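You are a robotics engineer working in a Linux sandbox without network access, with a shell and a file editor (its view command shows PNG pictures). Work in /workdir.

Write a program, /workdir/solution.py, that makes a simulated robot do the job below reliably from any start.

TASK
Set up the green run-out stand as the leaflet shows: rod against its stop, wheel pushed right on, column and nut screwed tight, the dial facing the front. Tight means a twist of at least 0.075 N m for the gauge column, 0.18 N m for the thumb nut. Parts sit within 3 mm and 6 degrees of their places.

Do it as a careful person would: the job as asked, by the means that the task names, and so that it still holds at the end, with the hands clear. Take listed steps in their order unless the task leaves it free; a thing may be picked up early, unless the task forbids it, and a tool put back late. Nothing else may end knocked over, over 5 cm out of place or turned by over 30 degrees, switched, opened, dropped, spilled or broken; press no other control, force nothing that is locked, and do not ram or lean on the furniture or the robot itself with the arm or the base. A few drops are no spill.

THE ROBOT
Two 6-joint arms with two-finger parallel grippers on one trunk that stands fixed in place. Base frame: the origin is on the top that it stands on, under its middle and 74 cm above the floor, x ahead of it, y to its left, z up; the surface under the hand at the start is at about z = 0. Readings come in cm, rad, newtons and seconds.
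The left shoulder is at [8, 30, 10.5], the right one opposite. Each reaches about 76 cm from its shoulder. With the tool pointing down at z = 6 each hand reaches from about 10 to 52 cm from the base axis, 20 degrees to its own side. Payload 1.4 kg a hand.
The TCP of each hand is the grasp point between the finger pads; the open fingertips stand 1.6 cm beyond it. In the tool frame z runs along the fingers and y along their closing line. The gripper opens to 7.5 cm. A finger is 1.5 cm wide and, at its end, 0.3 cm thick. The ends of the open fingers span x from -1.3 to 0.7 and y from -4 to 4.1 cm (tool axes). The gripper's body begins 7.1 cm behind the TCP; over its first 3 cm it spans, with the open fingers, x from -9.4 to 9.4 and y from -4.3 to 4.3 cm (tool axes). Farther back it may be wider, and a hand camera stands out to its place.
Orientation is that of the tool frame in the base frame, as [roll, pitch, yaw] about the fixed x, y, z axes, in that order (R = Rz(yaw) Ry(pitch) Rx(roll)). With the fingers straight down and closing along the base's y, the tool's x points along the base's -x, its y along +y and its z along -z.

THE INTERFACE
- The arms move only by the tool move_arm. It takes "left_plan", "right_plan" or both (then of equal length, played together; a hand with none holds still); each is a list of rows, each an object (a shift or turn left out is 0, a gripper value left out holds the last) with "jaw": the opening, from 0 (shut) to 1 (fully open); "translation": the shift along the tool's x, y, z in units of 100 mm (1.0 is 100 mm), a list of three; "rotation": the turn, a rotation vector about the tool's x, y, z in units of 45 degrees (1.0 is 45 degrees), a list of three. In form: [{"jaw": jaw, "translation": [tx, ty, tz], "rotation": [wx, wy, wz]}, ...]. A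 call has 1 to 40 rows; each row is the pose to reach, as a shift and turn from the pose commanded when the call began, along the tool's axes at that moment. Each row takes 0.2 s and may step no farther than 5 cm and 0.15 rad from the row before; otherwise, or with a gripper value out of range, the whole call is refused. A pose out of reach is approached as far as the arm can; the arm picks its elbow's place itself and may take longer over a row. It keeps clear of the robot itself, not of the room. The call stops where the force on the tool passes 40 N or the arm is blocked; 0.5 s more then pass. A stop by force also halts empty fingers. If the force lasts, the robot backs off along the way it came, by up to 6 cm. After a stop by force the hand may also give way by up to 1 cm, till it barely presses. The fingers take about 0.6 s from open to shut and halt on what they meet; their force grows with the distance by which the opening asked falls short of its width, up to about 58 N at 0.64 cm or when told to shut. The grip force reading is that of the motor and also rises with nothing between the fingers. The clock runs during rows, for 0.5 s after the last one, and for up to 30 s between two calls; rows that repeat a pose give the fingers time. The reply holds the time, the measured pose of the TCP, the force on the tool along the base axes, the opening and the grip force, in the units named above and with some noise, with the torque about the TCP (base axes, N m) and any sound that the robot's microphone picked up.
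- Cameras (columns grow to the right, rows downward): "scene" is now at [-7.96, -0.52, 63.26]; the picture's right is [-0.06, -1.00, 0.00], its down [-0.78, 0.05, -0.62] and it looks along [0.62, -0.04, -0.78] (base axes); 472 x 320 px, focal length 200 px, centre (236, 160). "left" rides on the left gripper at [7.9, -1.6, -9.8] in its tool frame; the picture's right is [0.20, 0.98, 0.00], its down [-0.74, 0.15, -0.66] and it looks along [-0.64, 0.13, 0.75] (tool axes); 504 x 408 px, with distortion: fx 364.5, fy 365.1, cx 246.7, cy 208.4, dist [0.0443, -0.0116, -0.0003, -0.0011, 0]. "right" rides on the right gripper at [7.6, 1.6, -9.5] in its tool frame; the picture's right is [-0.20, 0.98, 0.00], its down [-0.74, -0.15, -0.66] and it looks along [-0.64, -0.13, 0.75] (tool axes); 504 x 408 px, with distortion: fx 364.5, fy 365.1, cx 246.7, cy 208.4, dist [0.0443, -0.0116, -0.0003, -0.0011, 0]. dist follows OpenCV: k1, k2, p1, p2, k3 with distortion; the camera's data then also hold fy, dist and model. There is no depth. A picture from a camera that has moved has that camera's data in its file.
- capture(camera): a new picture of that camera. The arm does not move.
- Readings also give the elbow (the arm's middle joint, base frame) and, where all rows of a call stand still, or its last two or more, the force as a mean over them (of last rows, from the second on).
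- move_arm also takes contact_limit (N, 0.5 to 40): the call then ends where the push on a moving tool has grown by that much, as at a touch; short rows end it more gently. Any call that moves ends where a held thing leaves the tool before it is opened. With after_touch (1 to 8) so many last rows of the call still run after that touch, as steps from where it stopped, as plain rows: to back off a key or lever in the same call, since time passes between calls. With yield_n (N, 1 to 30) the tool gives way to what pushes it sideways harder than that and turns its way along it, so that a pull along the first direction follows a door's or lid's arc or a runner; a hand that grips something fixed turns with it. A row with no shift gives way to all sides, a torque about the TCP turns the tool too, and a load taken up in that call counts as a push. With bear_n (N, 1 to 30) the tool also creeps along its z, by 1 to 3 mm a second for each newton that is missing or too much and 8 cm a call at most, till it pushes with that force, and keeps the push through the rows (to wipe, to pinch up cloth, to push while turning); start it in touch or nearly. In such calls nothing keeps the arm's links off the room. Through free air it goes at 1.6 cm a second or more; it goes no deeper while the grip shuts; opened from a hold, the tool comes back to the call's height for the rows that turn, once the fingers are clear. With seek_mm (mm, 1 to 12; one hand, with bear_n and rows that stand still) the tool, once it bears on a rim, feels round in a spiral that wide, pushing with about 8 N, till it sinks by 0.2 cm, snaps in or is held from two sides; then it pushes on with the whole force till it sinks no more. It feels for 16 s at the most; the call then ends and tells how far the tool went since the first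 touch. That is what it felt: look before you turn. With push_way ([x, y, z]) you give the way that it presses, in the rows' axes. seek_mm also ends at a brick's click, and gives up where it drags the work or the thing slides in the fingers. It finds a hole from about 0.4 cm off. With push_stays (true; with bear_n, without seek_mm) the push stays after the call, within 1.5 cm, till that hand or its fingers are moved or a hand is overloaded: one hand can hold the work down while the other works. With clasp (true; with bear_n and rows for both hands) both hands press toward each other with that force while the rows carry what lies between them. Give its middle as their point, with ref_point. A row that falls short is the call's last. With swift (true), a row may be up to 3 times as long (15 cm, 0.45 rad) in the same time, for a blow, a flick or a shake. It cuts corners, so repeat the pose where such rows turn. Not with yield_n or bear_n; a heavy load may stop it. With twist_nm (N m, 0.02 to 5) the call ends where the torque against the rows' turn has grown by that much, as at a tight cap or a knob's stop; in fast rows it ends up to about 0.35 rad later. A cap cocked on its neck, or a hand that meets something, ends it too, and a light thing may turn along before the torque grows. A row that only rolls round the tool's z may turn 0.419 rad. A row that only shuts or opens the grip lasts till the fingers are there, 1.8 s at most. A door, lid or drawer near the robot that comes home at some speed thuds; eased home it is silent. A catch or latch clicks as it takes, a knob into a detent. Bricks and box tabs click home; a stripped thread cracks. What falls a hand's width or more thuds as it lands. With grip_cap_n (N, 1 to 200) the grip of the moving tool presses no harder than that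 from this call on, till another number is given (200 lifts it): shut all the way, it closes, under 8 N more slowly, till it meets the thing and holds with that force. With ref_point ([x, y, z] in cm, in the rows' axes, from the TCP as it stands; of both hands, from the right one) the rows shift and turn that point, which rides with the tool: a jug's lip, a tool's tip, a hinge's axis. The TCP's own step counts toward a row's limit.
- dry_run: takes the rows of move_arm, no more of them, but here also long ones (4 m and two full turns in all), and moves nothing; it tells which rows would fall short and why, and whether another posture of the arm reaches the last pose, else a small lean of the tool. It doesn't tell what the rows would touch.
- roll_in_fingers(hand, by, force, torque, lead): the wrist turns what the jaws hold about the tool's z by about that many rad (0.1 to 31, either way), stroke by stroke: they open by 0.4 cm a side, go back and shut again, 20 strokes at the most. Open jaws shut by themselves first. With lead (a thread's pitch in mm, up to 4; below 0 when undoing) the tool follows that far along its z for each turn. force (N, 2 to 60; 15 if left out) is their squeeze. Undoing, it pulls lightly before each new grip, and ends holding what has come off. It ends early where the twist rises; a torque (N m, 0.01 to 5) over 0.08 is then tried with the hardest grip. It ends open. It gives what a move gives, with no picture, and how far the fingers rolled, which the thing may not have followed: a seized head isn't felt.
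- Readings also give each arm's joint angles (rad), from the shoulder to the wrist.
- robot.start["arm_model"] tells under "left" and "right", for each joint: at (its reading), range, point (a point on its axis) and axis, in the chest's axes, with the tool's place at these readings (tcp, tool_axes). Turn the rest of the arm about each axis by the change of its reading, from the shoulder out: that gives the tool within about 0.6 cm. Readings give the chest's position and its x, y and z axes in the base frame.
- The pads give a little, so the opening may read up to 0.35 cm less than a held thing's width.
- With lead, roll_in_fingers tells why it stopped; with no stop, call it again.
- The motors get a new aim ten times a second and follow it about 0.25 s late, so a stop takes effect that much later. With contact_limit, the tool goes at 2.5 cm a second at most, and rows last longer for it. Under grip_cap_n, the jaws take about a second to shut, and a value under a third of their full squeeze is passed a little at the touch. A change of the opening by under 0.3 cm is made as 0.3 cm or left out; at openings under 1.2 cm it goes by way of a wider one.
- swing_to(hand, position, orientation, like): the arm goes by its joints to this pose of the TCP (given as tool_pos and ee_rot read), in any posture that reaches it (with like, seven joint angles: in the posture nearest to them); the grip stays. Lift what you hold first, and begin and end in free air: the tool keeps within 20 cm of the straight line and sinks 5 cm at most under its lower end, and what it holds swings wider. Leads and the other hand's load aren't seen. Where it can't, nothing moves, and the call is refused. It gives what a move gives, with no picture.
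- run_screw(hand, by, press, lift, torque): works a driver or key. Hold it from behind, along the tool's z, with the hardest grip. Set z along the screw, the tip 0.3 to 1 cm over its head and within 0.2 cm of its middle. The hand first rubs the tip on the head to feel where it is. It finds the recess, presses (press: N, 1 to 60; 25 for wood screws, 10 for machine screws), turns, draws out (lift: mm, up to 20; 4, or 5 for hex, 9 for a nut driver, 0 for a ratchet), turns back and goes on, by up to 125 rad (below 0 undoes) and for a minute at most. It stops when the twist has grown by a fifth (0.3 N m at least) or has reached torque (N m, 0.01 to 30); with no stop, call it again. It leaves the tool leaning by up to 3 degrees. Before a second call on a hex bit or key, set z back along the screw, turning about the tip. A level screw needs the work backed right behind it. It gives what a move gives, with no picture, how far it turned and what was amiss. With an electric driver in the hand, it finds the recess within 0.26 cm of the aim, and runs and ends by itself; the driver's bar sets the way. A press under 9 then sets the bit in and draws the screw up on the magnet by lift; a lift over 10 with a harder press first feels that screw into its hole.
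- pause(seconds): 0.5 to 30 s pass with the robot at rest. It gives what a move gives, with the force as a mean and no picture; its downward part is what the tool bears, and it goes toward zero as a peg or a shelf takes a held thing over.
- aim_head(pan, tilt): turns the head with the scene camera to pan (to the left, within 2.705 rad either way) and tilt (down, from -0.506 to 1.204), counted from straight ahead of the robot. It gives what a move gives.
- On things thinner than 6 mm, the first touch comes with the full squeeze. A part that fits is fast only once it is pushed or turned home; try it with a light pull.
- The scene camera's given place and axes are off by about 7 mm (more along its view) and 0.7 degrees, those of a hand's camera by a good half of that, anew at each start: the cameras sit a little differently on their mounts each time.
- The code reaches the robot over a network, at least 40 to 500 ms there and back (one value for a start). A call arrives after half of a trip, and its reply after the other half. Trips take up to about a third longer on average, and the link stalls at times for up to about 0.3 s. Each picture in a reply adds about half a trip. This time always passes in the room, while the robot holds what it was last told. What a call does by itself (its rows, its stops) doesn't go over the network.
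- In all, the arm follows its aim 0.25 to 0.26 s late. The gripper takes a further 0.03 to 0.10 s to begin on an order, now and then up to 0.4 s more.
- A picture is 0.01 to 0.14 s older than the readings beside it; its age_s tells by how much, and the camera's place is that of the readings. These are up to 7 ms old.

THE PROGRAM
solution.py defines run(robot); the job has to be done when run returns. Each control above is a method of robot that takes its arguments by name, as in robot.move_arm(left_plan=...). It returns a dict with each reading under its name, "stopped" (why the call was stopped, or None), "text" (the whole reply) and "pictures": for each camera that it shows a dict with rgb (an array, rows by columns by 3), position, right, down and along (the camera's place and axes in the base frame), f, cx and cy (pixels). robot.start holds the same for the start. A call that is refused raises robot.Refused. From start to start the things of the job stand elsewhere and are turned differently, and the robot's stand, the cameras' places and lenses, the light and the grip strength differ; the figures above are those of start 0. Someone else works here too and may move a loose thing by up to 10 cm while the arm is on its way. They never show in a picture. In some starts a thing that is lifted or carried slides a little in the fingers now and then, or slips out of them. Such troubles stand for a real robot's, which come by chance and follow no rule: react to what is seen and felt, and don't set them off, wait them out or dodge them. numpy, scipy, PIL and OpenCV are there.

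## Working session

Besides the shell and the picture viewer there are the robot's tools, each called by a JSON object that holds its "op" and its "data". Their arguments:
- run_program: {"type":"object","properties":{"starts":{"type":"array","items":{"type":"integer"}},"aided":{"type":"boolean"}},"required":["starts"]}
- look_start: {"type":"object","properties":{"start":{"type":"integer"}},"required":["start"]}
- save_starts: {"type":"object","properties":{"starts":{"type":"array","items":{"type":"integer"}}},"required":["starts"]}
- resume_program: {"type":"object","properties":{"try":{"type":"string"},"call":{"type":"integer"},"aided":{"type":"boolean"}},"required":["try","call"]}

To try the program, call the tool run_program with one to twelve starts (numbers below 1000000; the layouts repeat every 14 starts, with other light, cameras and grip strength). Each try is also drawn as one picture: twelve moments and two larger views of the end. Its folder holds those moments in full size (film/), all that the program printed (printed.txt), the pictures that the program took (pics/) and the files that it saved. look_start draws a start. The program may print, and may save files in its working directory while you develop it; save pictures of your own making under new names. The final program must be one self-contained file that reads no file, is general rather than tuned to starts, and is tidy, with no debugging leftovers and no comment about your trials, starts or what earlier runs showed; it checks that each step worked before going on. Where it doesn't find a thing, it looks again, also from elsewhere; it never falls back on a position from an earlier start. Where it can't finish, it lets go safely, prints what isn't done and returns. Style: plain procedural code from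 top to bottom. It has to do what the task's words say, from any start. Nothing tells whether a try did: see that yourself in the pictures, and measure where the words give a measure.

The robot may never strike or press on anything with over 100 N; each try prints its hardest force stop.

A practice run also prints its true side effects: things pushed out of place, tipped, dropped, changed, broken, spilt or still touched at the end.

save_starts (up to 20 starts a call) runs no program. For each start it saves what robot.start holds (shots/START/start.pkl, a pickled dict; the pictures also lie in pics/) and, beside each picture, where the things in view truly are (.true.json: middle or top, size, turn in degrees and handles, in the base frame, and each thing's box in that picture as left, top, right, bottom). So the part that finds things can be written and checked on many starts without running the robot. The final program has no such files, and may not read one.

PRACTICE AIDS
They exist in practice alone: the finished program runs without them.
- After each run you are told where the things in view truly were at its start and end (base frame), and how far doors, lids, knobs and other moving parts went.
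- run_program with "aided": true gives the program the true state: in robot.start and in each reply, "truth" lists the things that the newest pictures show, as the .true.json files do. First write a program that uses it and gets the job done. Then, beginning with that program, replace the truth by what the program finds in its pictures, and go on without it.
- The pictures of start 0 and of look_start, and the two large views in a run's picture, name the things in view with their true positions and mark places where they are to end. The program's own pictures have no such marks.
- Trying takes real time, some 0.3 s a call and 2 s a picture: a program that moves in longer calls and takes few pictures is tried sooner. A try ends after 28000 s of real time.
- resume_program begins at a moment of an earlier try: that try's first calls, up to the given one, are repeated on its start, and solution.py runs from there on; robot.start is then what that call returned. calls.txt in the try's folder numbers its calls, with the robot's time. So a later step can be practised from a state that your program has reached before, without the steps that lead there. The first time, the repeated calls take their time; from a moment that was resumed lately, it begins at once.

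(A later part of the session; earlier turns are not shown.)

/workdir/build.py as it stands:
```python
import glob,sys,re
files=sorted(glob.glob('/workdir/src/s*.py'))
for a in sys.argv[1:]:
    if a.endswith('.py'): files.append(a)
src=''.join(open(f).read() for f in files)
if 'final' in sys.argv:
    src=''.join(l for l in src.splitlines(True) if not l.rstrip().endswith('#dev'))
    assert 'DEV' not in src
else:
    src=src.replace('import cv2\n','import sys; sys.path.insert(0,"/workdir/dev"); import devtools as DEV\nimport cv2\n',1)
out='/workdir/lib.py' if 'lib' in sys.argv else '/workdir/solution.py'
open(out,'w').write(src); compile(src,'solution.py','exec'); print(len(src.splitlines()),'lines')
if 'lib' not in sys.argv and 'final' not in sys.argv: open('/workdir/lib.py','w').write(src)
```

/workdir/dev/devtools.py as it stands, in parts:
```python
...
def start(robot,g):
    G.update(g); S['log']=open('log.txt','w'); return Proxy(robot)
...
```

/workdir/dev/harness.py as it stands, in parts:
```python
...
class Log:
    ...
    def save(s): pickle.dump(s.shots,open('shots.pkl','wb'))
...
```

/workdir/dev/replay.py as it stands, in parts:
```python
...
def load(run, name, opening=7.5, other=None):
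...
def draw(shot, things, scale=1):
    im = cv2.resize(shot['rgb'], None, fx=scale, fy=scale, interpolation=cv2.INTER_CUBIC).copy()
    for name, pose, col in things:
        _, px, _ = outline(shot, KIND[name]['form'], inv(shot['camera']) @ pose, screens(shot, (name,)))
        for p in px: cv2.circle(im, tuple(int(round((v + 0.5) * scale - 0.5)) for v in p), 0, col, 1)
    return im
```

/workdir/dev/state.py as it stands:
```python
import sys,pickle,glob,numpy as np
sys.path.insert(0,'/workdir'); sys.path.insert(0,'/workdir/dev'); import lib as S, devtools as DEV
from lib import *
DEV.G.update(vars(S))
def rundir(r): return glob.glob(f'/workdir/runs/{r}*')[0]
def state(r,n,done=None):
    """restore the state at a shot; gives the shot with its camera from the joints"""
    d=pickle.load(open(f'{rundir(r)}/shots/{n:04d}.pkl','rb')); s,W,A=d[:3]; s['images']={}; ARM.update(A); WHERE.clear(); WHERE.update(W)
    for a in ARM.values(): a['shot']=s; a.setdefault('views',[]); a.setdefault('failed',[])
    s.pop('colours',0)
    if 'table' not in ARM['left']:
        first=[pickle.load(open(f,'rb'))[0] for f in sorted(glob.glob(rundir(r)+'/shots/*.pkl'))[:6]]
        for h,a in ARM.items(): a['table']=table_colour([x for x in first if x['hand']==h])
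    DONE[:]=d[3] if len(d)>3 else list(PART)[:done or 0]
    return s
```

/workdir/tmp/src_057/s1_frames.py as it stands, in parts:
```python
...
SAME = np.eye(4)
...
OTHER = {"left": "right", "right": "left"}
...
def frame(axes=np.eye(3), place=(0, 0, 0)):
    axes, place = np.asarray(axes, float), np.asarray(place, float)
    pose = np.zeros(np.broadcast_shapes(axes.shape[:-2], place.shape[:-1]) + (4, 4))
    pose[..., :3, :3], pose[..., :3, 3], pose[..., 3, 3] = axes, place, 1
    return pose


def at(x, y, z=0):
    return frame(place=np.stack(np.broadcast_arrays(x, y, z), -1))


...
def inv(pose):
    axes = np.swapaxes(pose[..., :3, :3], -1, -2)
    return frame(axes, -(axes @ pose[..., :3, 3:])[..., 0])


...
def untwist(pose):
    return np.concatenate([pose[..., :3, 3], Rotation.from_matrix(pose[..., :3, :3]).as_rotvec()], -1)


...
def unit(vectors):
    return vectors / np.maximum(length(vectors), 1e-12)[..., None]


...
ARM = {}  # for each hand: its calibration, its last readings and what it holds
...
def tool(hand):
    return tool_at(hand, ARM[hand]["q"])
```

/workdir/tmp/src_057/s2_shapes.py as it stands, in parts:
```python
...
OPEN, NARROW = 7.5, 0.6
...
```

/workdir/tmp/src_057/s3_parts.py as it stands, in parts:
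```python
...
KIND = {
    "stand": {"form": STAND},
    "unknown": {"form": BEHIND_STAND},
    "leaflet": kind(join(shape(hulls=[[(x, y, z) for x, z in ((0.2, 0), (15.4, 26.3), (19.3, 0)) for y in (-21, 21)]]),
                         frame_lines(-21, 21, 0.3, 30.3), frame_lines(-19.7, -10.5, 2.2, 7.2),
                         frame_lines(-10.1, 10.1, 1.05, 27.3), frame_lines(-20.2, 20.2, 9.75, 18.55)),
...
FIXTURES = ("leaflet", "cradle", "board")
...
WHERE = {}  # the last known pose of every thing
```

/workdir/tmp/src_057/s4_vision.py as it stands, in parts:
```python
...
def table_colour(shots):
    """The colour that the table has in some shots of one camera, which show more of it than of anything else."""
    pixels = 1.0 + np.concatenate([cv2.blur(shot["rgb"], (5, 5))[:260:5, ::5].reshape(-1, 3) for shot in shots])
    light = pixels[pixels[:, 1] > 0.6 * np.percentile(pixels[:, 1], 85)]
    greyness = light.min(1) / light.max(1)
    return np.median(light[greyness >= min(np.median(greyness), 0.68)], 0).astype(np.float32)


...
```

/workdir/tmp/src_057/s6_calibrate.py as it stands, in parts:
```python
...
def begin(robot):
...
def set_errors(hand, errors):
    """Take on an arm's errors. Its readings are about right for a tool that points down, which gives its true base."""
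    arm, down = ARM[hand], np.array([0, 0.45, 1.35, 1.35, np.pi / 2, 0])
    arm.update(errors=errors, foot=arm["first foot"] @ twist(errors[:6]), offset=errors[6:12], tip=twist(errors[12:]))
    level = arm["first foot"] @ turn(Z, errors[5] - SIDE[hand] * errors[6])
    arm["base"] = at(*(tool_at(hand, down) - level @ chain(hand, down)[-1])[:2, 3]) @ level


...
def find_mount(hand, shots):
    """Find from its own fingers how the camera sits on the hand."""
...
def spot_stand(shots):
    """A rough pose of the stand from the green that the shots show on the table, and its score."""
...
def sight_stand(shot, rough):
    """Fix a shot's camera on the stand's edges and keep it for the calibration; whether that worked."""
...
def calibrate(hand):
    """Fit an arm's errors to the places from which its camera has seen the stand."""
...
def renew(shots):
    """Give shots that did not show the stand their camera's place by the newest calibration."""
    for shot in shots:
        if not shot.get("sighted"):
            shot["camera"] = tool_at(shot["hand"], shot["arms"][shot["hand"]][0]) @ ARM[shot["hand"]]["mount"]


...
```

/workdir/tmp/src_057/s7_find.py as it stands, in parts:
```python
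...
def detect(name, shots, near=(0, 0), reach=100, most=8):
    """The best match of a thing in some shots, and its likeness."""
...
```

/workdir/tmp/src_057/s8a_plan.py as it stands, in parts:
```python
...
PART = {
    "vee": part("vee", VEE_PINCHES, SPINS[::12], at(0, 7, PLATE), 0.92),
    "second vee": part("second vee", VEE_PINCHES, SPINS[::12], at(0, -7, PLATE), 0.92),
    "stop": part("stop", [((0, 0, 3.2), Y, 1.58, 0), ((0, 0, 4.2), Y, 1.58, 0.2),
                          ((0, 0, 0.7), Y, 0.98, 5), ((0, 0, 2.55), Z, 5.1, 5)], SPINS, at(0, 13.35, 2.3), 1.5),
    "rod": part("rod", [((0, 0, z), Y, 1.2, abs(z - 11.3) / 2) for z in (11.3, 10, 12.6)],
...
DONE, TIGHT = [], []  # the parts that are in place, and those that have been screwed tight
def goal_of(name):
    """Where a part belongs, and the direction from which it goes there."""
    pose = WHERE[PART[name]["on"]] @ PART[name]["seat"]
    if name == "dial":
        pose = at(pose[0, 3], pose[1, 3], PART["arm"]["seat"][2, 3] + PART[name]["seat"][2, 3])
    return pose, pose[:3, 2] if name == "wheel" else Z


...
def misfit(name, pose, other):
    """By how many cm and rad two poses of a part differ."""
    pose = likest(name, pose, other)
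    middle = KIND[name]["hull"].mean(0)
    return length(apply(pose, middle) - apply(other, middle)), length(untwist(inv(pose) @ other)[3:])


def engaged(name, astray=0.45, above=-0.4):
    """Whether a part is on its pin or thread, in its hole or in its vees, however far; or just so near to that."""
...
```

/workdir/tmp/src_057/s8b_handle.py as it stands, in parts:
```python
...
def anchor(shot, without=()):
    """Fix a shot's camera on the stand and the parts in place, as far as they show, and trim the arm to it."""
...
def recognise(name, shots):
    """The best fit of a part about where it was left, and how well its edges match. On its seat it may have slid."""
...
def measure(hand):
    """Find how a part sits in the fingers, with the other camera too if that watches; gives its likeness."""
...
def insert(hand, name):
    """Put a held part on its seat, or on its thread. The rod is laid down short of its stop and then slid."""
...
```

View /workdir/tmp/a114.png

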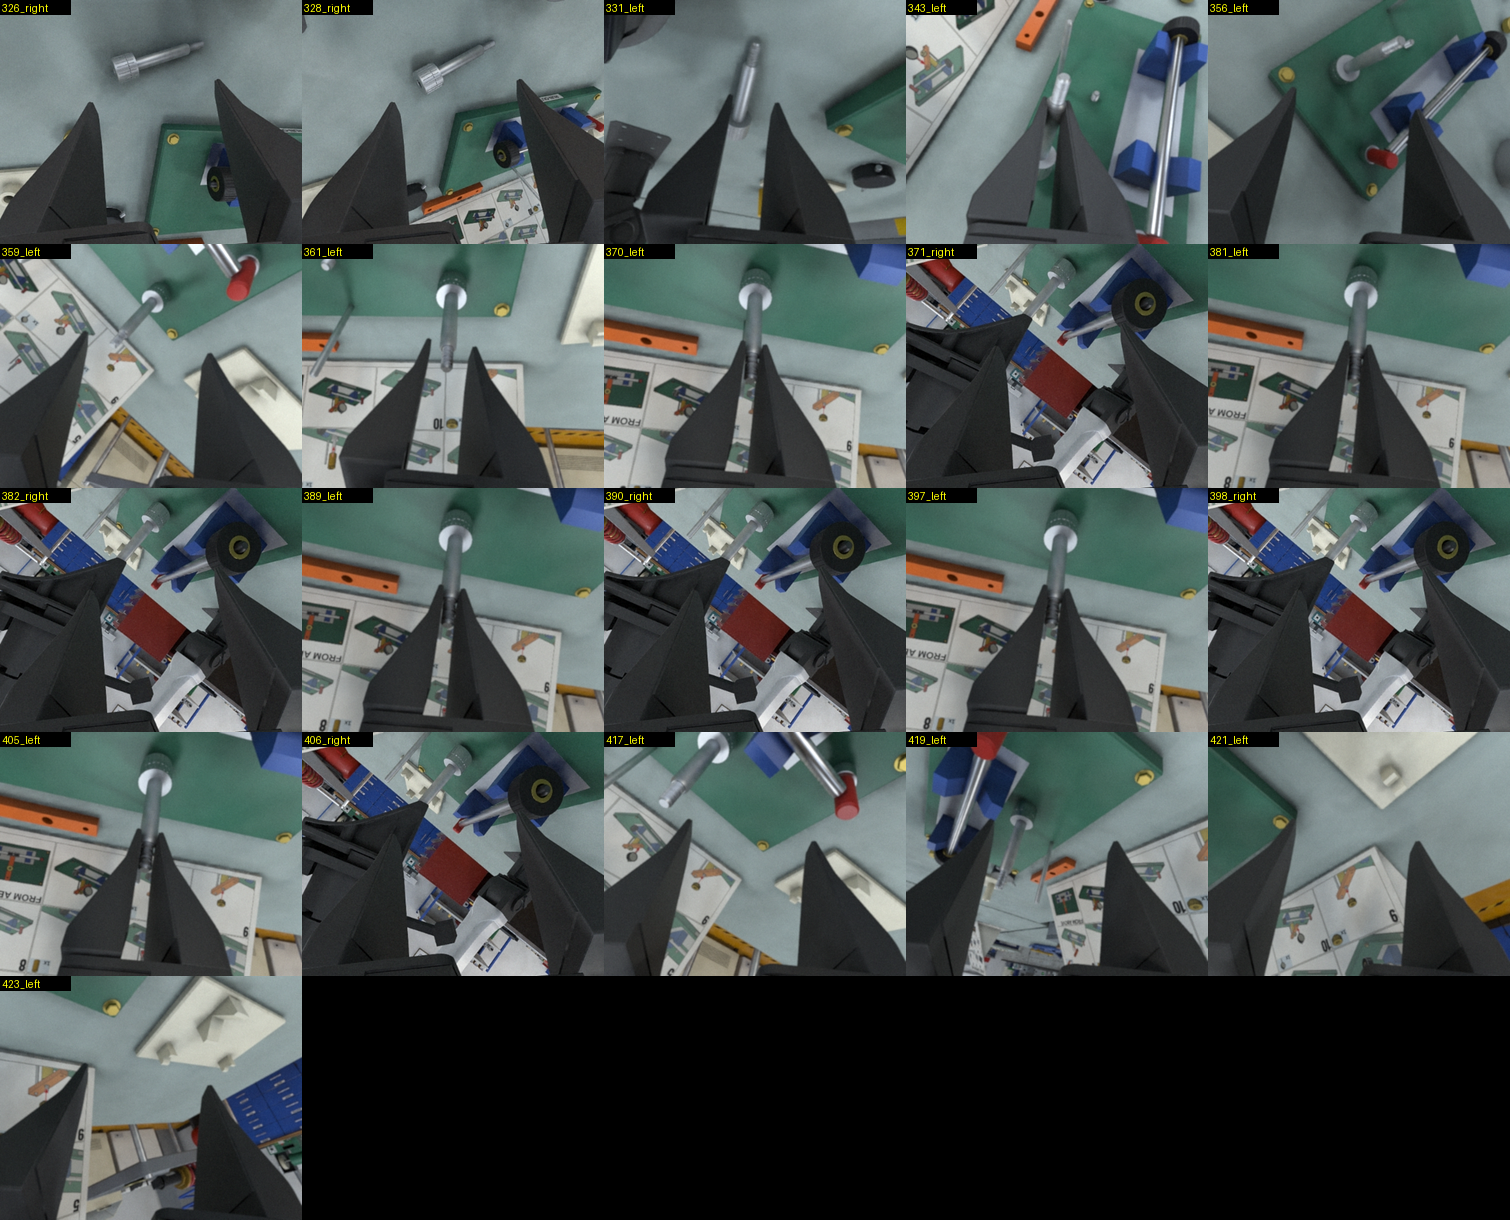

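View /workdir/tmp/a115.png

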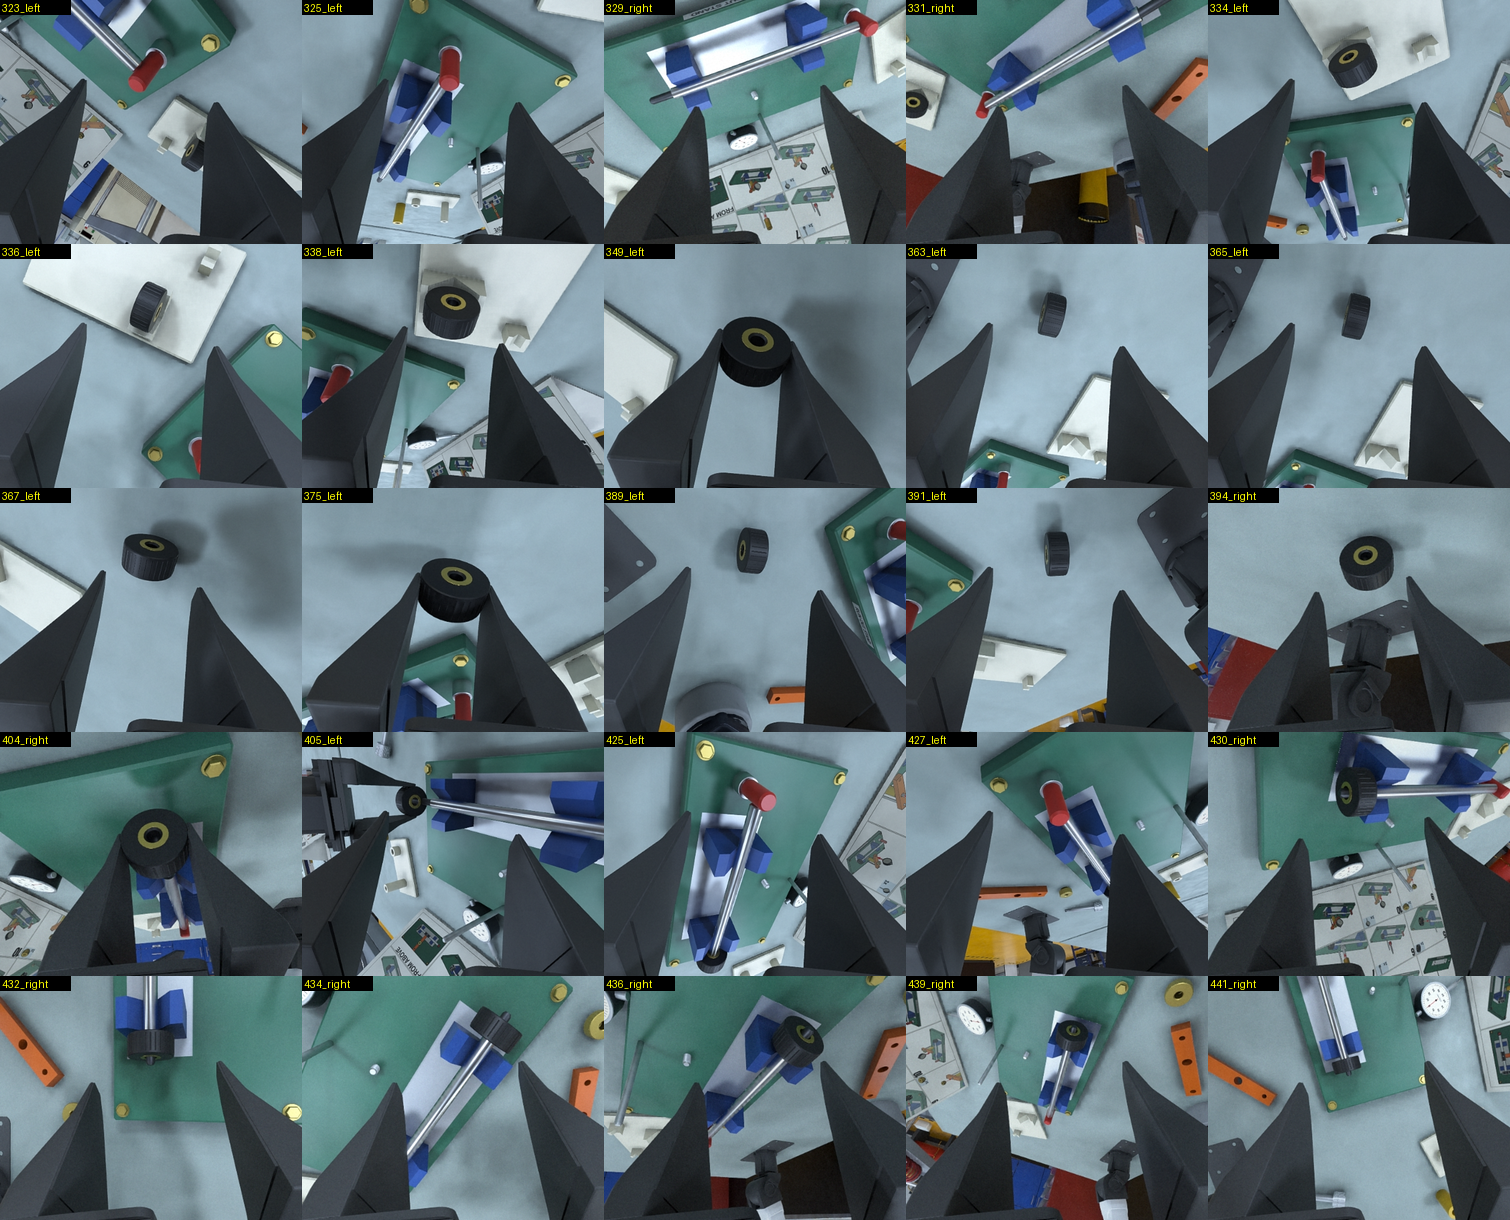

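```bash
cd /workdir && python - <<'EOF'
from PIL import Image
R='runs/059_start114/pics/'
n=['356_left','361_left','370_left','371_right','417_left','419_left']
im=Image.new('RGB',(1512,816))
for i,k in enumerate(n): im.paste(Image.open(R+k+'.png'),((i%3)*504,(i//3)*408))
im.save('tmp/a.png')
import json
for k in ['343_left','356_left','359_left','361_left','370_left','371_right','381_left','389_left','397_left','405_left','417_left','419_left','421_left','423_left']:
    j=json.load(open(R+k+'.json')); print(k,j['position'],j['along'])
EOF
sed -n 335,400p runs/059_start114/calls.txt | tr '\n' ';'; cat src/s6_calibrate.py
```

```text
343_left [35.74, 26.99, 23.71] [0.0027, -0.456, -0.8899]
356_left [37.06, 33.58, 23.6] [-0.3414, -0.4384, -0.8315]
359_left [18.74, 20.24, 24.19] [0.7183, 0.2503, -0.6491]
361_left [24.28, 22.9, 21.93] [0.7172, -0.0431, -0.6956]
370_left [22.95, 10.32, 20.62] [0.7239, 0.1499, -0.6734]
371_right [32.43, -15.07, 15.45] [-0.2317, 0.957, -0.1745]
381_left [22.6, 10.44, 20.2] [0.7468, 0.1495, -0.648]
389_left [22.63, 10.56, 20.13] [0.75, 0.1437, -0.6456]
397_left [22.58, 10.67, 20.03] [0.753, 0.1373, -0.6435]
405_left [22.53, 10.73, 19.78] [0.7569, 0.1348, -0.6394]
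417_left [21.3, 16.22, 21.95] [0.595, 0.3929, -0.7012]
419_left [26.85, 35.76, 18.72] [0.3334, -0.8084, -0.4851]
421_left [30.64, 38.59, 21.35] [0.5537, -0.3533, -0.7541]
423_left [28.17, 16.54, 17.32] [0.568, 0.7233, -0.3928]
335 873.3 s move_arm;336 873.6 s capture;337 874.3 s capture;338 876.3 s move_arm;339 877.6 s move_arm;340 878.9 s move_arm;341 880.2 s move_arm;342 881.5 s move_arm;343 881.9 s capture;344 882.5 s capture;345 884.5 s move_arm;346 886.0 s move_arm;347 887.3 s move_arm;348 888.6 s move_arm;349 889.9 s move_arm;350 891.2 s move_arm;351 891.6 s capture;352 892.2 s capture;353 894.2 s move_arm;354 895.7 s move_arm;355 897.0 s move_arm;356 898.3 s move_arm;357 899.6 s move_arm;358 901.0 s move_arm;359 901.4 s capture;360 902.0 s capture;361 904.1 s move_arm;362 905.5 s move_arm;363 907.2 s move_arm;364 912.3 s move_arm;365 914.4 s move_arm;366 916.2 s move_arm;367 918.1 s move_arm;368 920.6 s move_arm;369 923.9 s move_arm;370 924.3 s capture;371 929.6 s move_arm;372 930.0 s capture;373 935.5 s move_arm;374 935.9 s capture;375 941.1 s move_arm;376 941.5 s capture;377 945.5 s move_arm;378 945.9 s capture;379 952.4 s move_arm;380 952.8 s capture;381 960.9 s move_arm;382 961.2 s capture;383 963.6 s move_arm;384 964.0 s capture;385 967.9 s move_arm;386 968.3 s capture;387 971.5 s move_arm;388 971.9 s capture;389 979.7 s move_arm;390 980.1 s capture;391 988.2 s move_arm;392 988.6 s capture;393 993.7 s move_arm;394 994.1 s capture;395 998.1 s move_arm;396 998.5 s capture;397 1003.9 s move_arm;398 1004.3 s capture;399 1008.2 s move_arm;400 1008.6 s capture;# ---------------------------------------------------------------- calibration

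# How far an arm's foot, joint zeros and tool may be from what the readings say.
ARM_SPREAD = np.array([2.5, 2.5, 1, 0.02, 0.02, 0.05,
                       0.05, 0.02, 0.02, 0.06, 0.06, 0.06,
                       0.05, 0.05, 0.3, 0.005, 0.005, 0.005])
VIEW_SPREAD = np.array([0.05, 0.05, 0.05, 0.0015, 0.0015, 0.0015])


def begin(robot):
    LINK["robot"] = robot
    WHERE.clear()
    for hand in SIDE:
        mount = inv(read_pose(robot.start, hand)) @ read_camera(robot.start["pictures"][hand])
        ARM[hand] = {"given mount": mount, "mount": mount, "first foot": at(-30, 0) @ foot(hand), "views": [],
                     "holds": None, "close": False, "booked": [], "failed": []}
        set_errors(hand, np.zeros(len(ARM_SPREAD)))
    take_in(robot.start)
    for arm in ARM.values():
        arm["aim"] = arm["q"]


def set_errors(hand, errors):
    """Take on an arm's errors. Its readings are about right for a tool that points down, which gives its true base."""
    arm, down = ARM[hand], np.array([0, 0.45, 1.35, 1.35, np.pi / 2, 0])
    arm.update(errors=errors, foot=arm["first foot"] @ twist(errors[:6]), offset=errors[6:12], tip=twist(errors[12:]))
    level = arm["first foot"] @ turn(Z, errors[5] - SIDE[hand] * errors[6])
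    arm["base"] = at(*(tool_at(hand, down) - level @ chain(hand, down)[-1])[:2, 3]) @ level


def finger_outline(opening):
    """The edges of the fingers that the camera sees against the table."""
    outer = [(0.592, 0.279, 1.603), (0.61, 0.763, -1.207), (0.644, 2.191, -4.7)]
    inner = [(-0.442, 0.013, 1.6), (-1.754, 0.013, 0.163), (-4.943, 0.224, -3.399)]
    pairs = [*zip(outer, outer[1:]), ((0.582, 0.245, 1.6), (0.52, 0.035, 1.6))]
    if opening > 3.5:
        pairs += zip(inner, inner[1:])
    return join(*[line(*apply(flip @ at(0, opening / 2), [0.92 * a + 0.08 * b, 0.08 * a + 0.92 * b]), 0.25)
                  for a, b in np.array(pairs) for flip in (SAME, MIRROR)])


def find_mount(hand, shots):
    """Find from its own fingers how the camera sits on the hand."""
    seen = inv(ARM[hand]["given mount"])
    forms = [finger_outline(shot["arms"][hand][1]) for shot in shots]
    shifts = np.r_[[0 * Z], grid(np.arange(-1.2, 1.21, 0.06), np.arange(-1.2, 1.21, 0.06), np.arange(-1.5, 1.6, 0.3))]
    score = sum(agreement(shot, form, at(*shifts.T) @ seen, blur=1.5)[0] for shot, form in zip(shots, forms))
    terms = [(shot, form, lambda x: twist(x) @ seen, None) for shot, form in zip(shots, forms)]
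    start = np.r_[shifts[score.argmax()], 0, 0, 0]
    x, _, good, counts = fit(terms, [0.3, 0.3, 0.5] + [0.006] * 3, (5, 4, 3, 2, 2), start)
    DEV.say("mount", hand, x, good, counts)  #dev
    if good.sum() > max(0.7 * counts.sum(), 60):
        ARM[hand].update(mount=inv(twist(x) @ seen), mounted=True)


def spot_stand(shots):
    """A rough pose of the stand from the green that the shots show on the table, and its score."""
    xs, ys = np.arange(-35, 40, 0.5), np.arange(-65, 65, 0.5)
    points = grid(xs, ys, [PLATE])
    votes = np.zeros((len(xs), len(ys)), np.float32)
    for shot in shots:
        pixels = project(shot, apply(inv(shot["camera"]), points)).reshape(len(xs), len(ys), 2)
        seen = in_sight(shot, points, screens(shot, tuple(WHERE))).reshape(votes.shape)
        votes += (2 * sample(coloured(shot, "green"), pixels) - 1) * seen
    cells, best = grid(np.arange(-22, 22.1, 0.5), np.arange(-22, 22.1, 0.5), [0]), (0, None)
    for yaw in np.radians(np.arange(-30, 31, 3)):
        x, y, _ = apply(turn(Z, -yaw), cells).T
        pattern = np.select([(abs(x) < 3.5) & (abs(y) < 10), (abs(x - 4) < 8.6) & (abs(y) < 16),
                             (abs(x - 4) < 13) & (abs(y) < 20)], [-1, 1, -0.3]).reshape(89, 89)
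        score = cv2.filter2D(np.clip(votes, -1, 1), -1, pattern.astype(np.float32), borderType=cv2.BORDER_CONSTANT)
        i, j = np.unravel_index(score.argmax(), score.shape)
        if score[i, j] > best[0]:
            best = score[i, j], at(xs[i], ys[j]) @ turn(Z, yaw)
    return best


def sight_stand(shot, rough):
    """Fix a shot's camera on the stand's edges and keep it for the calibration; whether that worked."""
    bodies = screens(shot, ("stand",))
    starts = [inv(shot["camera"])]
    if rough:
        found = spot_stand([shot])[1]
        starts += [] if found is None else [starts[0] @ found]
        green = dict(shot, images={}, rgb=np.repeat(150 * coloured(shot, "green")[..., None], 3, 2))
        starts = [start @ twist(fit([(green, STAND_OUTLINE, lambda x: start @ twist(x), bodies)],
                                    [3] * 3 + [0.1] * 3, (20, 14, 10, 6, 4))[0]) for start in starts]
    for start in starts:
        x, information, good, counts = fit([(shot, STAND, lambda x: inv(twist(x)) @ start, bodies)],
                                           [1.5] * 3 + [0.05] * 3, (8, 5, 3, 2, 2))
        DEV.say("stand", shot["hand"], rough, good, counts, untwist(inv(shot["camera"]) @ inv(start) @ twist(x)))  #dev
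        if good[0] > max(120, 0.72 * counts[0]):
            shot.update(camera=inv(start) @ twist(x), sighted=True)
            noise = np.linalg.inv(information + np.eye(6)) + np.diag(VIEW_SPREAD ** 2)
            hand, scale = shot["hand"], np.linalg.inv(np.linalg.cholesky(noise))
            ARM[hand]["views"].append((shot["arms"][hand][0], shot["camera"], scale))
            return True
    return False


def calibrate(hand):
    """Fit an arm's errors to the places from which its camera has seen the stand."""
    arm = ARM[hand]
    q, cameras, scales = (np.array(each) for each in zip(*arm["views"]))

    def misses(errors):
        set_errors(hand, errors)
        return (scales @ untwist(inv(cameras) @ tool_at(hand, q) @ arm["mount"])[..., None])[..., 0]

    errors = arm["errors"]
    for attempt in range(6):
        miss = misses(errors)
        weight = np.repeat(1 / (1 + (length(miss) / 6) ** 2 * (attempt > 2)), 6)
        rows = np.array([(misses(errors + step) - miss).ravel() / 1e-5 for step in 1e-5 * np.eye(len(errors))])
        errors = errors - np.linalg.solve(rows * weight @ rows.T + np.diag(ARM_SPREAD ** -2),
                                          rows @ (weight * miss.ravel()) + errors / ARM_SPREAD ** 2)
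    set_errors(hand, errors)
    DEV.say("calibrated", hand, len(q), length(miss).round(1))  #dev


def renew(shots):
    """Give shots that did not show the stand their camera's place by the newest calibration."""
    for shot in shots:
        if not shot.get("sighted"):
            shot["camera"] = tool_at(shot["hand"], shot["arms"][shot["hand"]][0]) @ ARM[shot["hand"]]["mount"]


def find_stand():
    """Raise the arms, look round for the stand and make its frame the room's."""
    WHERE["unknown"] = SAME
    for hand, arm in ARM.items():
        up = np.array([arm["q"][0], 0.0, 1.3, 1.5, np.pi / 2, 0])
        drive(hand, list(joint_path(hand, [arm["q"], arm["q"] - (0, 0.25, 0, 0, 0, 0), up], 4.0)))
        park(hand)
    shots = []
    for attempt in range(3):
        for hand, side in SIDE.items():
            own = []
            for y, opening in ((24, OPEN), (10, 4.5), (-2, NARROW)):
                choices = viewpoints(hand, (2 - 6 * attempt, side * y, 2), 32, 45, 0.68, 17, OPEN)
                for q in sorted(choices, key=lambda q: length(q - ARM[hand]["q"]))[:3]:
                    if travel(hand, q, jaw=opening):
                        own.append(snap(hand))
                        break
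            park(hand)
            if own and not ARM[hand].get("mounted"):
                ARM[hand]["table"] = table_colour(own)
                find_mount(hand, own)
            shots += own
        renew(shots)
        score, pose = spot_stand(shots)
        DEV.say("spot", score, untwist(pose))  #dev
        if score > 900 and all(arm.get("mounted") for arm in ARM.values()):
            break
    else:
        raise Trouble("the green stand is nowhere to be seen")
    for hand, arm in ARM.items():
        arm["first foot"] = inv(pose) @ arm["first foot"]
        set_errors(hand, arm["errors"])
    WHERE["stand"] = SAME
    renew(shots)
    return shots


def learn_arm(hand, shots):
    """Show the stand to an arm's camera from very different postures."""
    arm, tried = ARM[hand], []
    for _ in range(24):
        if len(arm["views"]) >= 11:
            break
        choices = viewpoints(hand, [(3, -5, 2), (3, 0, 2), (3, 5, 2)], 22, 50, 0.62, 15.5)
        if not len(choices):
            break
        known = np.array([view[0] for view in arm["views"]] + tried + [arm["q"]])
        novelty = length((choices[:, None] - known) * (2, 2, 2, 2, 1.5, 0.6)).min(1)
        tried.append(choices[(novelty - 0.12 * length(choices - arm["q"])).argmax()])
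        if travel(hand, tried[-1], jaw=NARROW):
            shots.append(snap(hand))
            if (len(arm["views"]) > 2 and sight_stand(shots[-1], False)) or sight_stand(shots[-1], True):
                calibrate(hand)
                renew(shots)
    for shot in shots:
        if shot["hand"] == hand and not shot.get("sighted"):
            sight_stand(shot, False)
    if len(arm["views"]) < 6:
        raise Trouble(f"the {hand} camera cannot make out the stand")
    calibrate(hand)
    renew(shots)


def table_points():
    return grid(np.arange(-31, 33, 3.0), np.arange(-48, 49, 3.0), [1.0])


def covers(shot, points, bodies):
    """Whether a shot shows points of the table from near enough and steeply enough."""
    ways = shot["camera"][:3, 3] - points
    return (length(ways) < 55) & (unit(ways)[:, 2] > 0.45) & in_sight(shot, points, bodies)


def sweep(hand, shots, points, most):
    """Take shots till an arm can add little to the points of the table that two of them show."""
    for _ in range(most):
        wanting = 2 - np.minimum(sum(covers(shot, points, screens(shot, ("unknown",))) * 1 for shot in shots), 2)
        mine = length(points - ARM[hand]["foot"][:3, 3]) < length(points - ARM[OTHER[hand]]["foot"][:3, 3]) + 10
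        wanting = wanting * mine
        if wanting.sum() < 10:
            return
        choices = viewpoints(hand, points[wanting > 0], 28, 48, 0.6, 15.5)
        views = [pretend(hand, q, ARM[hand]["shot"]) for q in choices]
        gains = np.array([wanting @ covers(view, points, screens(view, ("unknown",))) for view in views])
        if gains.max(initial=0) < 10:
            return
        if travel(hand, choices[gains.argmax()]):
            shots.append(snap(hand))
            DEV.say("sweep", hand, gains.max(), wanting.sum())  #dev
            if sight_stand(shots[-1], False):
                calibrate(hand)
                renew(shots)
```

View /workdir/tmp/a.png

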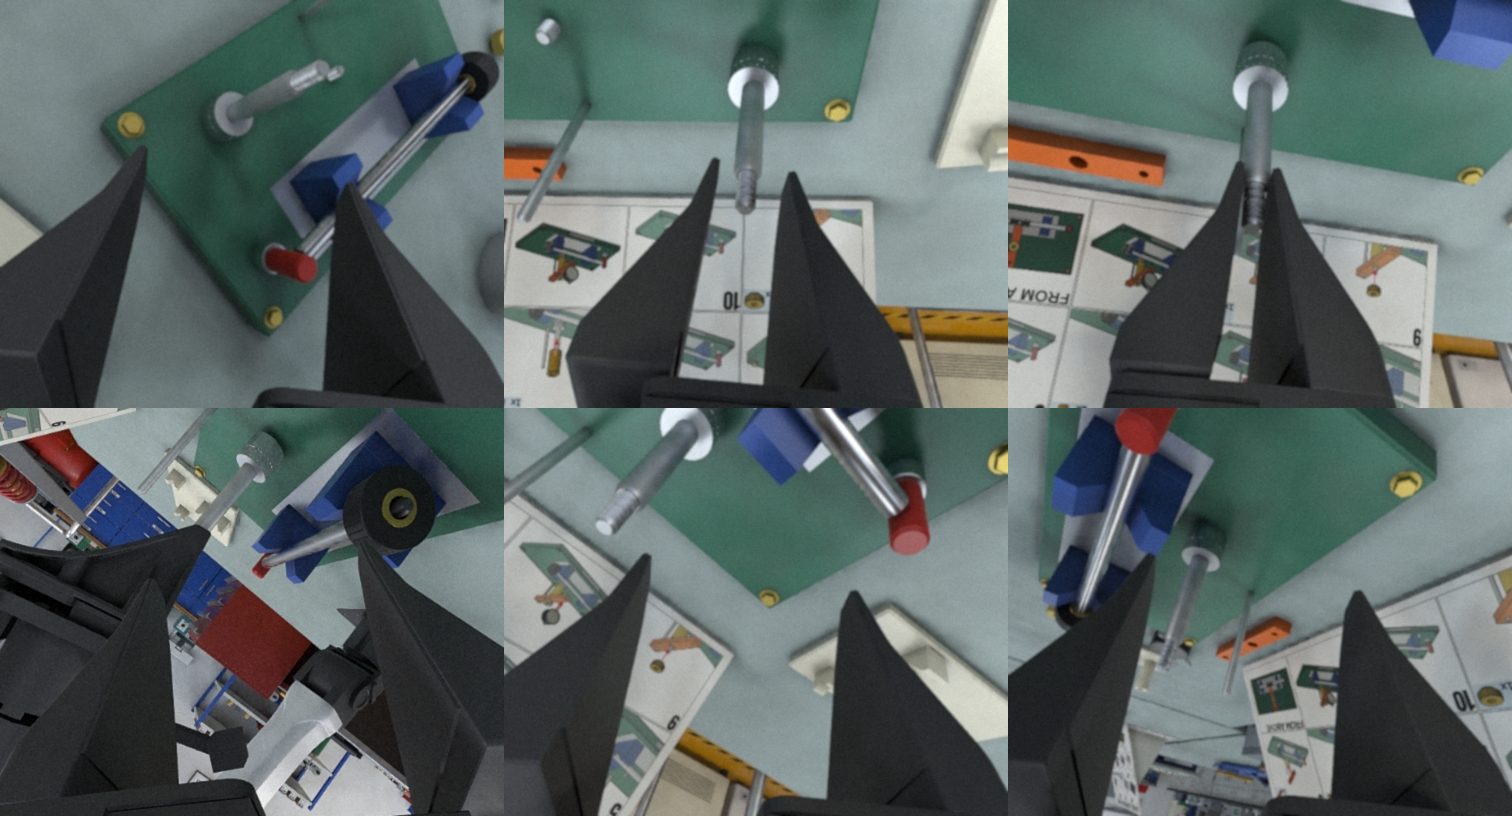

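{"op": "save_starts", "data": {"starts": [114,115]}}

```text
shots/114: start.pkl, pics/000_scene.true.json, pics/000_right.true.json, pics/000_left.true.json
shots/115: start.pkl, pics/000_scene.true.json, pics/000_right.true.json, pics/000_left.true.json
```

```bash
cd /workdir && python build.py lib && cat > dev/recal.py <<'EOF'
"""rebuild the calibration of an unaided run from its pictures"""
from replay import *
PARK=np.array([0, -0.35, 1.45, 1.3, np.pi / 2, 0])
def names(run):
    return [os.path.basename(f)[:-4] for f in sorted(glob.glob(rundir(run)+'/pics/*.png'), key=lambda f:int(os.path.basename(f).split('_')[0]))][3:]
def get(run,n,opening=7.5,park=True):
    if park: ARM[OTHER[n.split('_')[1]]]['q']=PARK
    s=load(run,n,opening); ARM[s['hand']]['shot']=s; return s
def recal(run,start,last):
    f=f'/workdir/tmp/cal_{run}.pkl'
    if os.path.exists(f):
        A,W=pickle.load(open(f,'rb')); ARM.update(A); WHERE.clear(); WHERE.update(W); return
    class R: pass
    r=R(); r.start=pickle.load(open(f'/workdir/shots/{start}/start.pkl','rb')); begin(r); WHERE['unknown']=SAME
    N=[n for n in names(run) if int(n.split('_')[0])<=last]; shots=[]
    for hand,ns in (('left',N[:3]),('right',N[3:6])):
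        own=[get(run,n,o) for n,o in zip(ns,(OPEN,4.5,NARROW))]
        ARM[hand]['table']=table_colour(own); find_mount(hand,own); shots+=own
    renew(shots); score,pose=spot_stand(shots)
    for hand,arm in ARM.items():
        arm['first foot']=inv(pose)@arm['first foot']; set_errors(hand,arm['errors'])
    WHERE['stand']=SAME; renew(shots)
    for n in N[6:]:
        s=get(run,n,NARROW); shots.append(s); arm=ARM[s['hand']]
        if (len(arm['views'])>2 and sight_stand(s,False)) or (len(arm['views'])<11 and sight_stand(s,True)):
            calibrate(s['hand']); renew(shots)
    for name in FIXTURES:
        sc,p=detect(name,shots); print(name,sc)
        if sc>0.55*KIND[name]['sure']: WHERE[name]=p
    WHERE.pop('unknown')
    for a in ARM.values(): a['shot']['images']={}
    pickle.dump((ARM,dict(WHERE)),open(f,'wb'))
def seat(n):
    for name in list(PART)[:n]:
        WHERE[name]=goal_of(name)[0]; DONE.append(name)
if __name__=='__main__':
    recal(sys.argv[1],int(sys.argv[2]),int(sys.argv[3]))
EOF
export OMP_NUM_THREADS=1 OPENBLAS_NUM_THREADS=1; ls shots/114 shots/115; (python dev/recal.py 059_start114 114 113 > tmp/c114.txt 2>&1 & python dev/recal.py 059_start115 115 117 > tmp/c115.txt 2>&1; wait); for s in 114 115; do grep -v "candidate\|match\| stand " tmp/c$s.txt | tail -8 | cut -c1-200; done
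```

```text
2207 lines
shots/114:
pics
start.pkl

shots/115:
pics
start.pkl
[0 0s cpu5] calibrated right 7 [8.6 2.2 2.8 5.1 3.5 4.8 2.4]
[0 0s cpu5] calibrated right 8 [8.3 2.3 2.1 5.3 3.3 5.5 2.5 2.2]
[0 0s cpu5] calibrated right 9 [9.7 2.8 2.8 3.4 3.  5.7 2.5 2.6 4.1]
[0 0s cpu5] calibrated right 10 [9.7 2.7 2.9 3.9 3.  5.9 2.3 3.1 3.8 1.8]
[0 0s cpu5] calibrated right 11 [9.8 2.8 2.9 3.9 3.1 6.  2.4 3.  3.6 1.8 2.1]
leaflet 0.7327946054781931
cradle 0.3925382156219019
board 0.6361710507091717
[0 0s cpu5] calibrated right 10 [2.2 1.8 1.5 1.4 1.7 2.1 1.6 1.6 1.1 2.2]
[0 0s cpu5] calibrated right 11 [2.6 1.6 1.5 1.7 1.8 1.7 1.9 1.5 1.1 2.3 2.3]
[0 0s cpu5] calibrated right 12 [2.8 1.7 1.6 1.8 1.8 1.7 2.  1.6 0.9 2.2 2.3 2.3]
[0 0s cpu5] calibrated right 13 [2.7 1.7 1.6 1.7 1.8 1.9 1.9 1.6 0.9 2.2 2.4 2.3 2.3]
[0 0s cpu5] calibrated right 14 [2.7 1.6 1.5 1.6 1.8 1.9 1.8 1.5 1.  2.3 2.6 2.6 2.4 2.3]
leaflet 0.7821429375342385
cradle 0.40788615591719213
board 0.675650679301949
```

```bash
cd /workdir && export OMP_NUM_THREADS=1 OPENBLAS_NUM_THREADS=1; cat > tmp/r115.py <<'EOF'
import sys; sys.path.insert(0,'/workdir/dev')
from recal import *
R='059_start115'; recal(R,115,117); seat(4)
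WHERE['rod']=at(0,0.1)@WHERE['rod']
true=goal_of('wheel')[0]; WHERE['wheel']=true
ims=[]
for pair in (('430_right','432_right'),('434_right','436_right'),('439_right','441_right')):
    WHERE['wheel']=true
    sh=[anchor(get(R,n),('wheel',)) for n in pair]
    for off in ((0,0,0),(0,0.2,0),(0,0.4,0),(0,-0.3,0),(0.2,0,0.2)):
        WHERE['wheel']=at(*off)@true
        sc,p=recognise('wheel',sh); print(pair,off,engaged('wheel',1.0,3.0),round(sc,3),untwist(p)[:3],misfit('wheel',p,true))
    ims+=[draw(s,[('wheel',true,(255,0,0)),('stand',WHERE['stand'],(255,255,0))]) for s in sh]
Image.fromarray(np.vstack([np.hstack(ims[:3]),np.hstack(ims[3:])])).save('/workdir/tmp/a.png')
EOF
python tmp/r115.py | cut -c1-200; cat > tmp/r114.py <<'EOF'
import sys; sys.path.insert(0,'/workdir/dev')
from recal import *
R='059_start114'; recal(R,114,113); seat(5)
ims=[]; arm=ARM['left']; real=anchor
for i,(l,r) in enumerate((('370_left','371_right'),('381_left','382_right'),('389_left','390_right'),('397_left','398_right'),('405_left','406_right'))):
    get(R,r,7.5,False); a=get(R,l,1.1,False); b=get(R,r,7.5,False)
    if i==0:
        g=at(0,0,2.72)@goal_of('column')[0]; gr=inv(tool('left'))@g
        ax=unit(gr[:3,2]*(1,0,1)); arm['grip']=frame(np.array([np.cross(Y,ax),Y,ax]).T,gr[:3,3]*(1,0,1)); print(gr[:3,2],gr[:3,3])
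    arm['holds']='column'; arm['watched']=True; WHERE['column']=tool('left')@arm['grip']
    S.snap=lambda h:{'left':a,'right':b}[h]
    sc=measure('left'); print('==',l,sc,'base',WHERE['column'][:3,3],'axis',WHERE['column'][:3,2],'grip',arm['grip'][:3,2],arm['grip'][:3,3])
    if i in (0,4): ims+=[draw(s,[('column',WHERE['column'],(255,0,0)),('stand',WHERE['stand'],(255,255,0))]+[(k,WHERE[k],(0,255,255)) for k in DONE],1.5) for s in (a,b)]
Image.fromarray(np.vstack([np.hstack(ims[:2]),np.hstack(ims[2:])])).save('/workdir/tmp/b.png')
EOF
python tmp/r114.py | grep -v " measure " | cut -c1-200
```

```text
[0 0s cpu1] anchor right [-0.047  0.016 -0.003 -0.001 -0.002  0.001] [262 116  91  20  48] [298 130 108  35  79]
[0 0s cpu1] anchor right [ 0.022 -0.096 -0.016  0.001  0.001 -0.001] [ 95   0 104   0  14] [101   0 112   0  32]
('430_right', '432_right') (0, 0, 0) True 0.486 [-0.009 -9.769  5.846] (np.float64(0.09998592370967425), np.float64(0.021467463677126576))
('430_right', '432_right') (0, 0.2, 0) True 0.474 [ 0.015 -9.729  5.791] (np.float64(0.08484420770882348), np.float64(0.008670994776219465))
('430_right', '432_right') (0, 0.4, 0) True 0.473 [ 0.021 -9.73   5.78 ] (np.float64(0.09414947804041976), np.float64(0.012767035872441912))
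('430_right', '432_right') (0, -0.3, 0) True 0.47 [ 0.012 -9.73   5.795] (np.float64(0.08188288818992465), np.float64(0.009775150366506606))
('430_right', '432_right') (0.2, 0, 0.2) True 0.476 [ 0.018 -9.731  5.785] (np.float64(0.0904418883902607), np.float64(0.010226718988482174))
[0 0s cpu1] anchor right [-0.118 -0.055 -0.122 -0.001 -0.001  0.   ] [187  35 114   0  22] [214  38 118   0  59]
[0 0s cpu1] anchor right [-0.143  0.018 -0.027  0.001  0.003 -0.   ] [237  70  97   9  58] [257  90 107  13  78]
('434_right', '436_right') (0, 0, 0) True 0.649 [ 0.01  -9.749  5.819] (np.float64(0.08592255301170346), np.float64(0.01722426679981009))
('434_right', '436_right') (0, 0.2, 0) True 0.648 [ 0.002 -9.744  5.808] (np.float64(0.08610648752902679), np.float64(0.02030609632801871))
('434_right', '436_right') (0, 0.4, 0) True 0.648 [ 0.004 -9.745  5.81 ] (np.float64(0.08609537991262696), np.float64(0.0202004465860265))
('434_right', '436_right') (0, -0.3, 0) True 0.649 [ 0.011 -9.75   5.821] (np.float64(0.0859428522087601), np.float64(0.016801825591082148))
('434_right', '436_right') (0.2, 0, 0.2) True 0.649 [ 0.002 -9.744  5.807] (np.float64(0.0865142411763047), np.float64(0.020368564874260423))
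[0 0s cpu2] anchor right [-0.006  0.029  0.001  0.     0.002 -0.001] [332  97  88  44  29] [375 110  93  55  82]
[0 0s cpu2] anchor right [-0.066 -0.022  0.061  0.001 -0.001 -0.002] [216   0  70   0  39] [232   0  80   0  49]
('439_right', '441_right') (0, 0, 0) True 0.612 [ 0.002 -9.718  5.811] (np.float64(0.06253376215073633), np.float64(0.030327987873899027))
('439_right', '441_right') (0, 0.2, 0) True 0.612 [ 0.002 -9.72   5.81 ] (np.float64(0.06513293270919021), np.float64(0.028254436309624473))
('439_right', '441_right') (0, 0.4, 0) True 0.612 [ 0.002 -9.715  5.804] (np.float64(0.06483930864999021), np.float64(0.03222100304764541))
('439_right', '441_right') (0, -0.3, 0) True 0.611 [ 0.001 -9.72   5.815] (np.float64(0.061972665047941515), np.float64(0.028822568706963907))
('439_right', '441_right') (0.2, 0, 0.2) True 0.611 [ 0.001 -9.721  5.815] (np.float64(0.06258161318553425), np.float64(0.028448316790180582))
[-0.191 -0.005 -0.982] [0.993 0.001 6.969]
[0 0s cpu1] anchor left [-0.043 -0.035 -0.082 -0.003  0.001  0.001] [78 37  0  0  0  0] [88 37  0  0  0  0]
[0 0s cpu1] anchor right [-0.1    0.038 -0.218  0.001 -0.003 -0.002] [192  81  62  26  51  69] [248 109  71  40  73  95]
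[0 0s cpu1] held column [ 6.962 -0.01   4.807  0.008  0.021  0.01 ]
== 370_left 0.27283240939390563 base [ 6.962 -0.01   4.807] axis [ 0.021 -0.008  1.   ] grip [-0.214 -0.011 -0.977] [1.025 0.011 7.134]
[0 0s cpu1] anchor left [-0.125 -0.032 -0.099 -0.003 -0.001 -0.001] [75 32  0  0  0  0] [92 34  0  0  0  0]
[0 0s cpu1] anchor right [-0.09   0.041 -0.188  0.001 -0.003 -0.002] [184  82  65  27  46  68] [246 109  72  40  75  96]
[0 0s cpu2] held column [ 6.972 -0.019  4.8    0.003  0.006  0.009]
== 381_left 0.27629855166933387 base [ 6.972 -0.019  4.8  ] axis [ 0.006 -0.003  1.   ] grip [-0.235 -0.019 -0.972] [1.224 0.092 7.095]
[0 0s cpu2] anchor left [-0.132 -0.052 -0.162 -0.002 -0.002 -0.002] [75 31  0  0  0  0] [85 33  0  0  0  0]
[0 0s cpu2] anchor right [-0.099  0.063 -0.151  0.001 -0.002 -0.002] [194  85  63  27  46  69] [245 109  72  39  75  97]
[0 0s cpu2] held column [ 6.952 -0.041  2.716 -0.004  0.014  0.011]
== 389_left 0.5178168752772659 base [ 6.952 -0.041  2.716] axis [0.014 0.004 1.   ] grip [-0.246 -0.018 -0.969] [1.758 0.152 9.094]
[0 0s cpu2] anchor left [-0.148 -0.029 -0.177 -0.002 -0.003 -0.003] [71 31  0  0  0  0] [73 33  0  0  0  0]
[0 0s cpu2] anchor right [-0.091  0.058 -0.176  0.001 -0.002 -0.002] [179  81  63  27  49  66] [219 109  72  39  75  97]
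[0 0s cpu2] held column [ 7.01  -0.021  2.637 -0.001 -0.004  0.009]
== 397_left 0.5632465536822376 base [ 7.01  -0.021  2.637] axis [-0.004  0.001  1.   ] grip [-0.233 -0.034 -0.972] [1.753 0.275 9.147]
[0 0s cpu2] anchor left [-0.222  0.106 -0.253 -0.003 -0.002 -0.005] [70 19  0  0  0  0] [80 32  0  0  0  0]
[0 0s cpu2] anchor right [-0.091  0.052 -0.178  0.    -0.002 -0.002] [184  81  62  27  51  67] [214 109  72  39  75  96]
[0 0s cpu3] held column [ 7.024 -0.001  2.64   0.004 -0.008  0.003]
== 405_left 0.5554739692631889 base [ 7.024 -0.001  2.64 ] axis [-0.008 -0.004  1.   ] grip [-0.236 -0.041 -0.971] [1.826 0.322 9.108]
```

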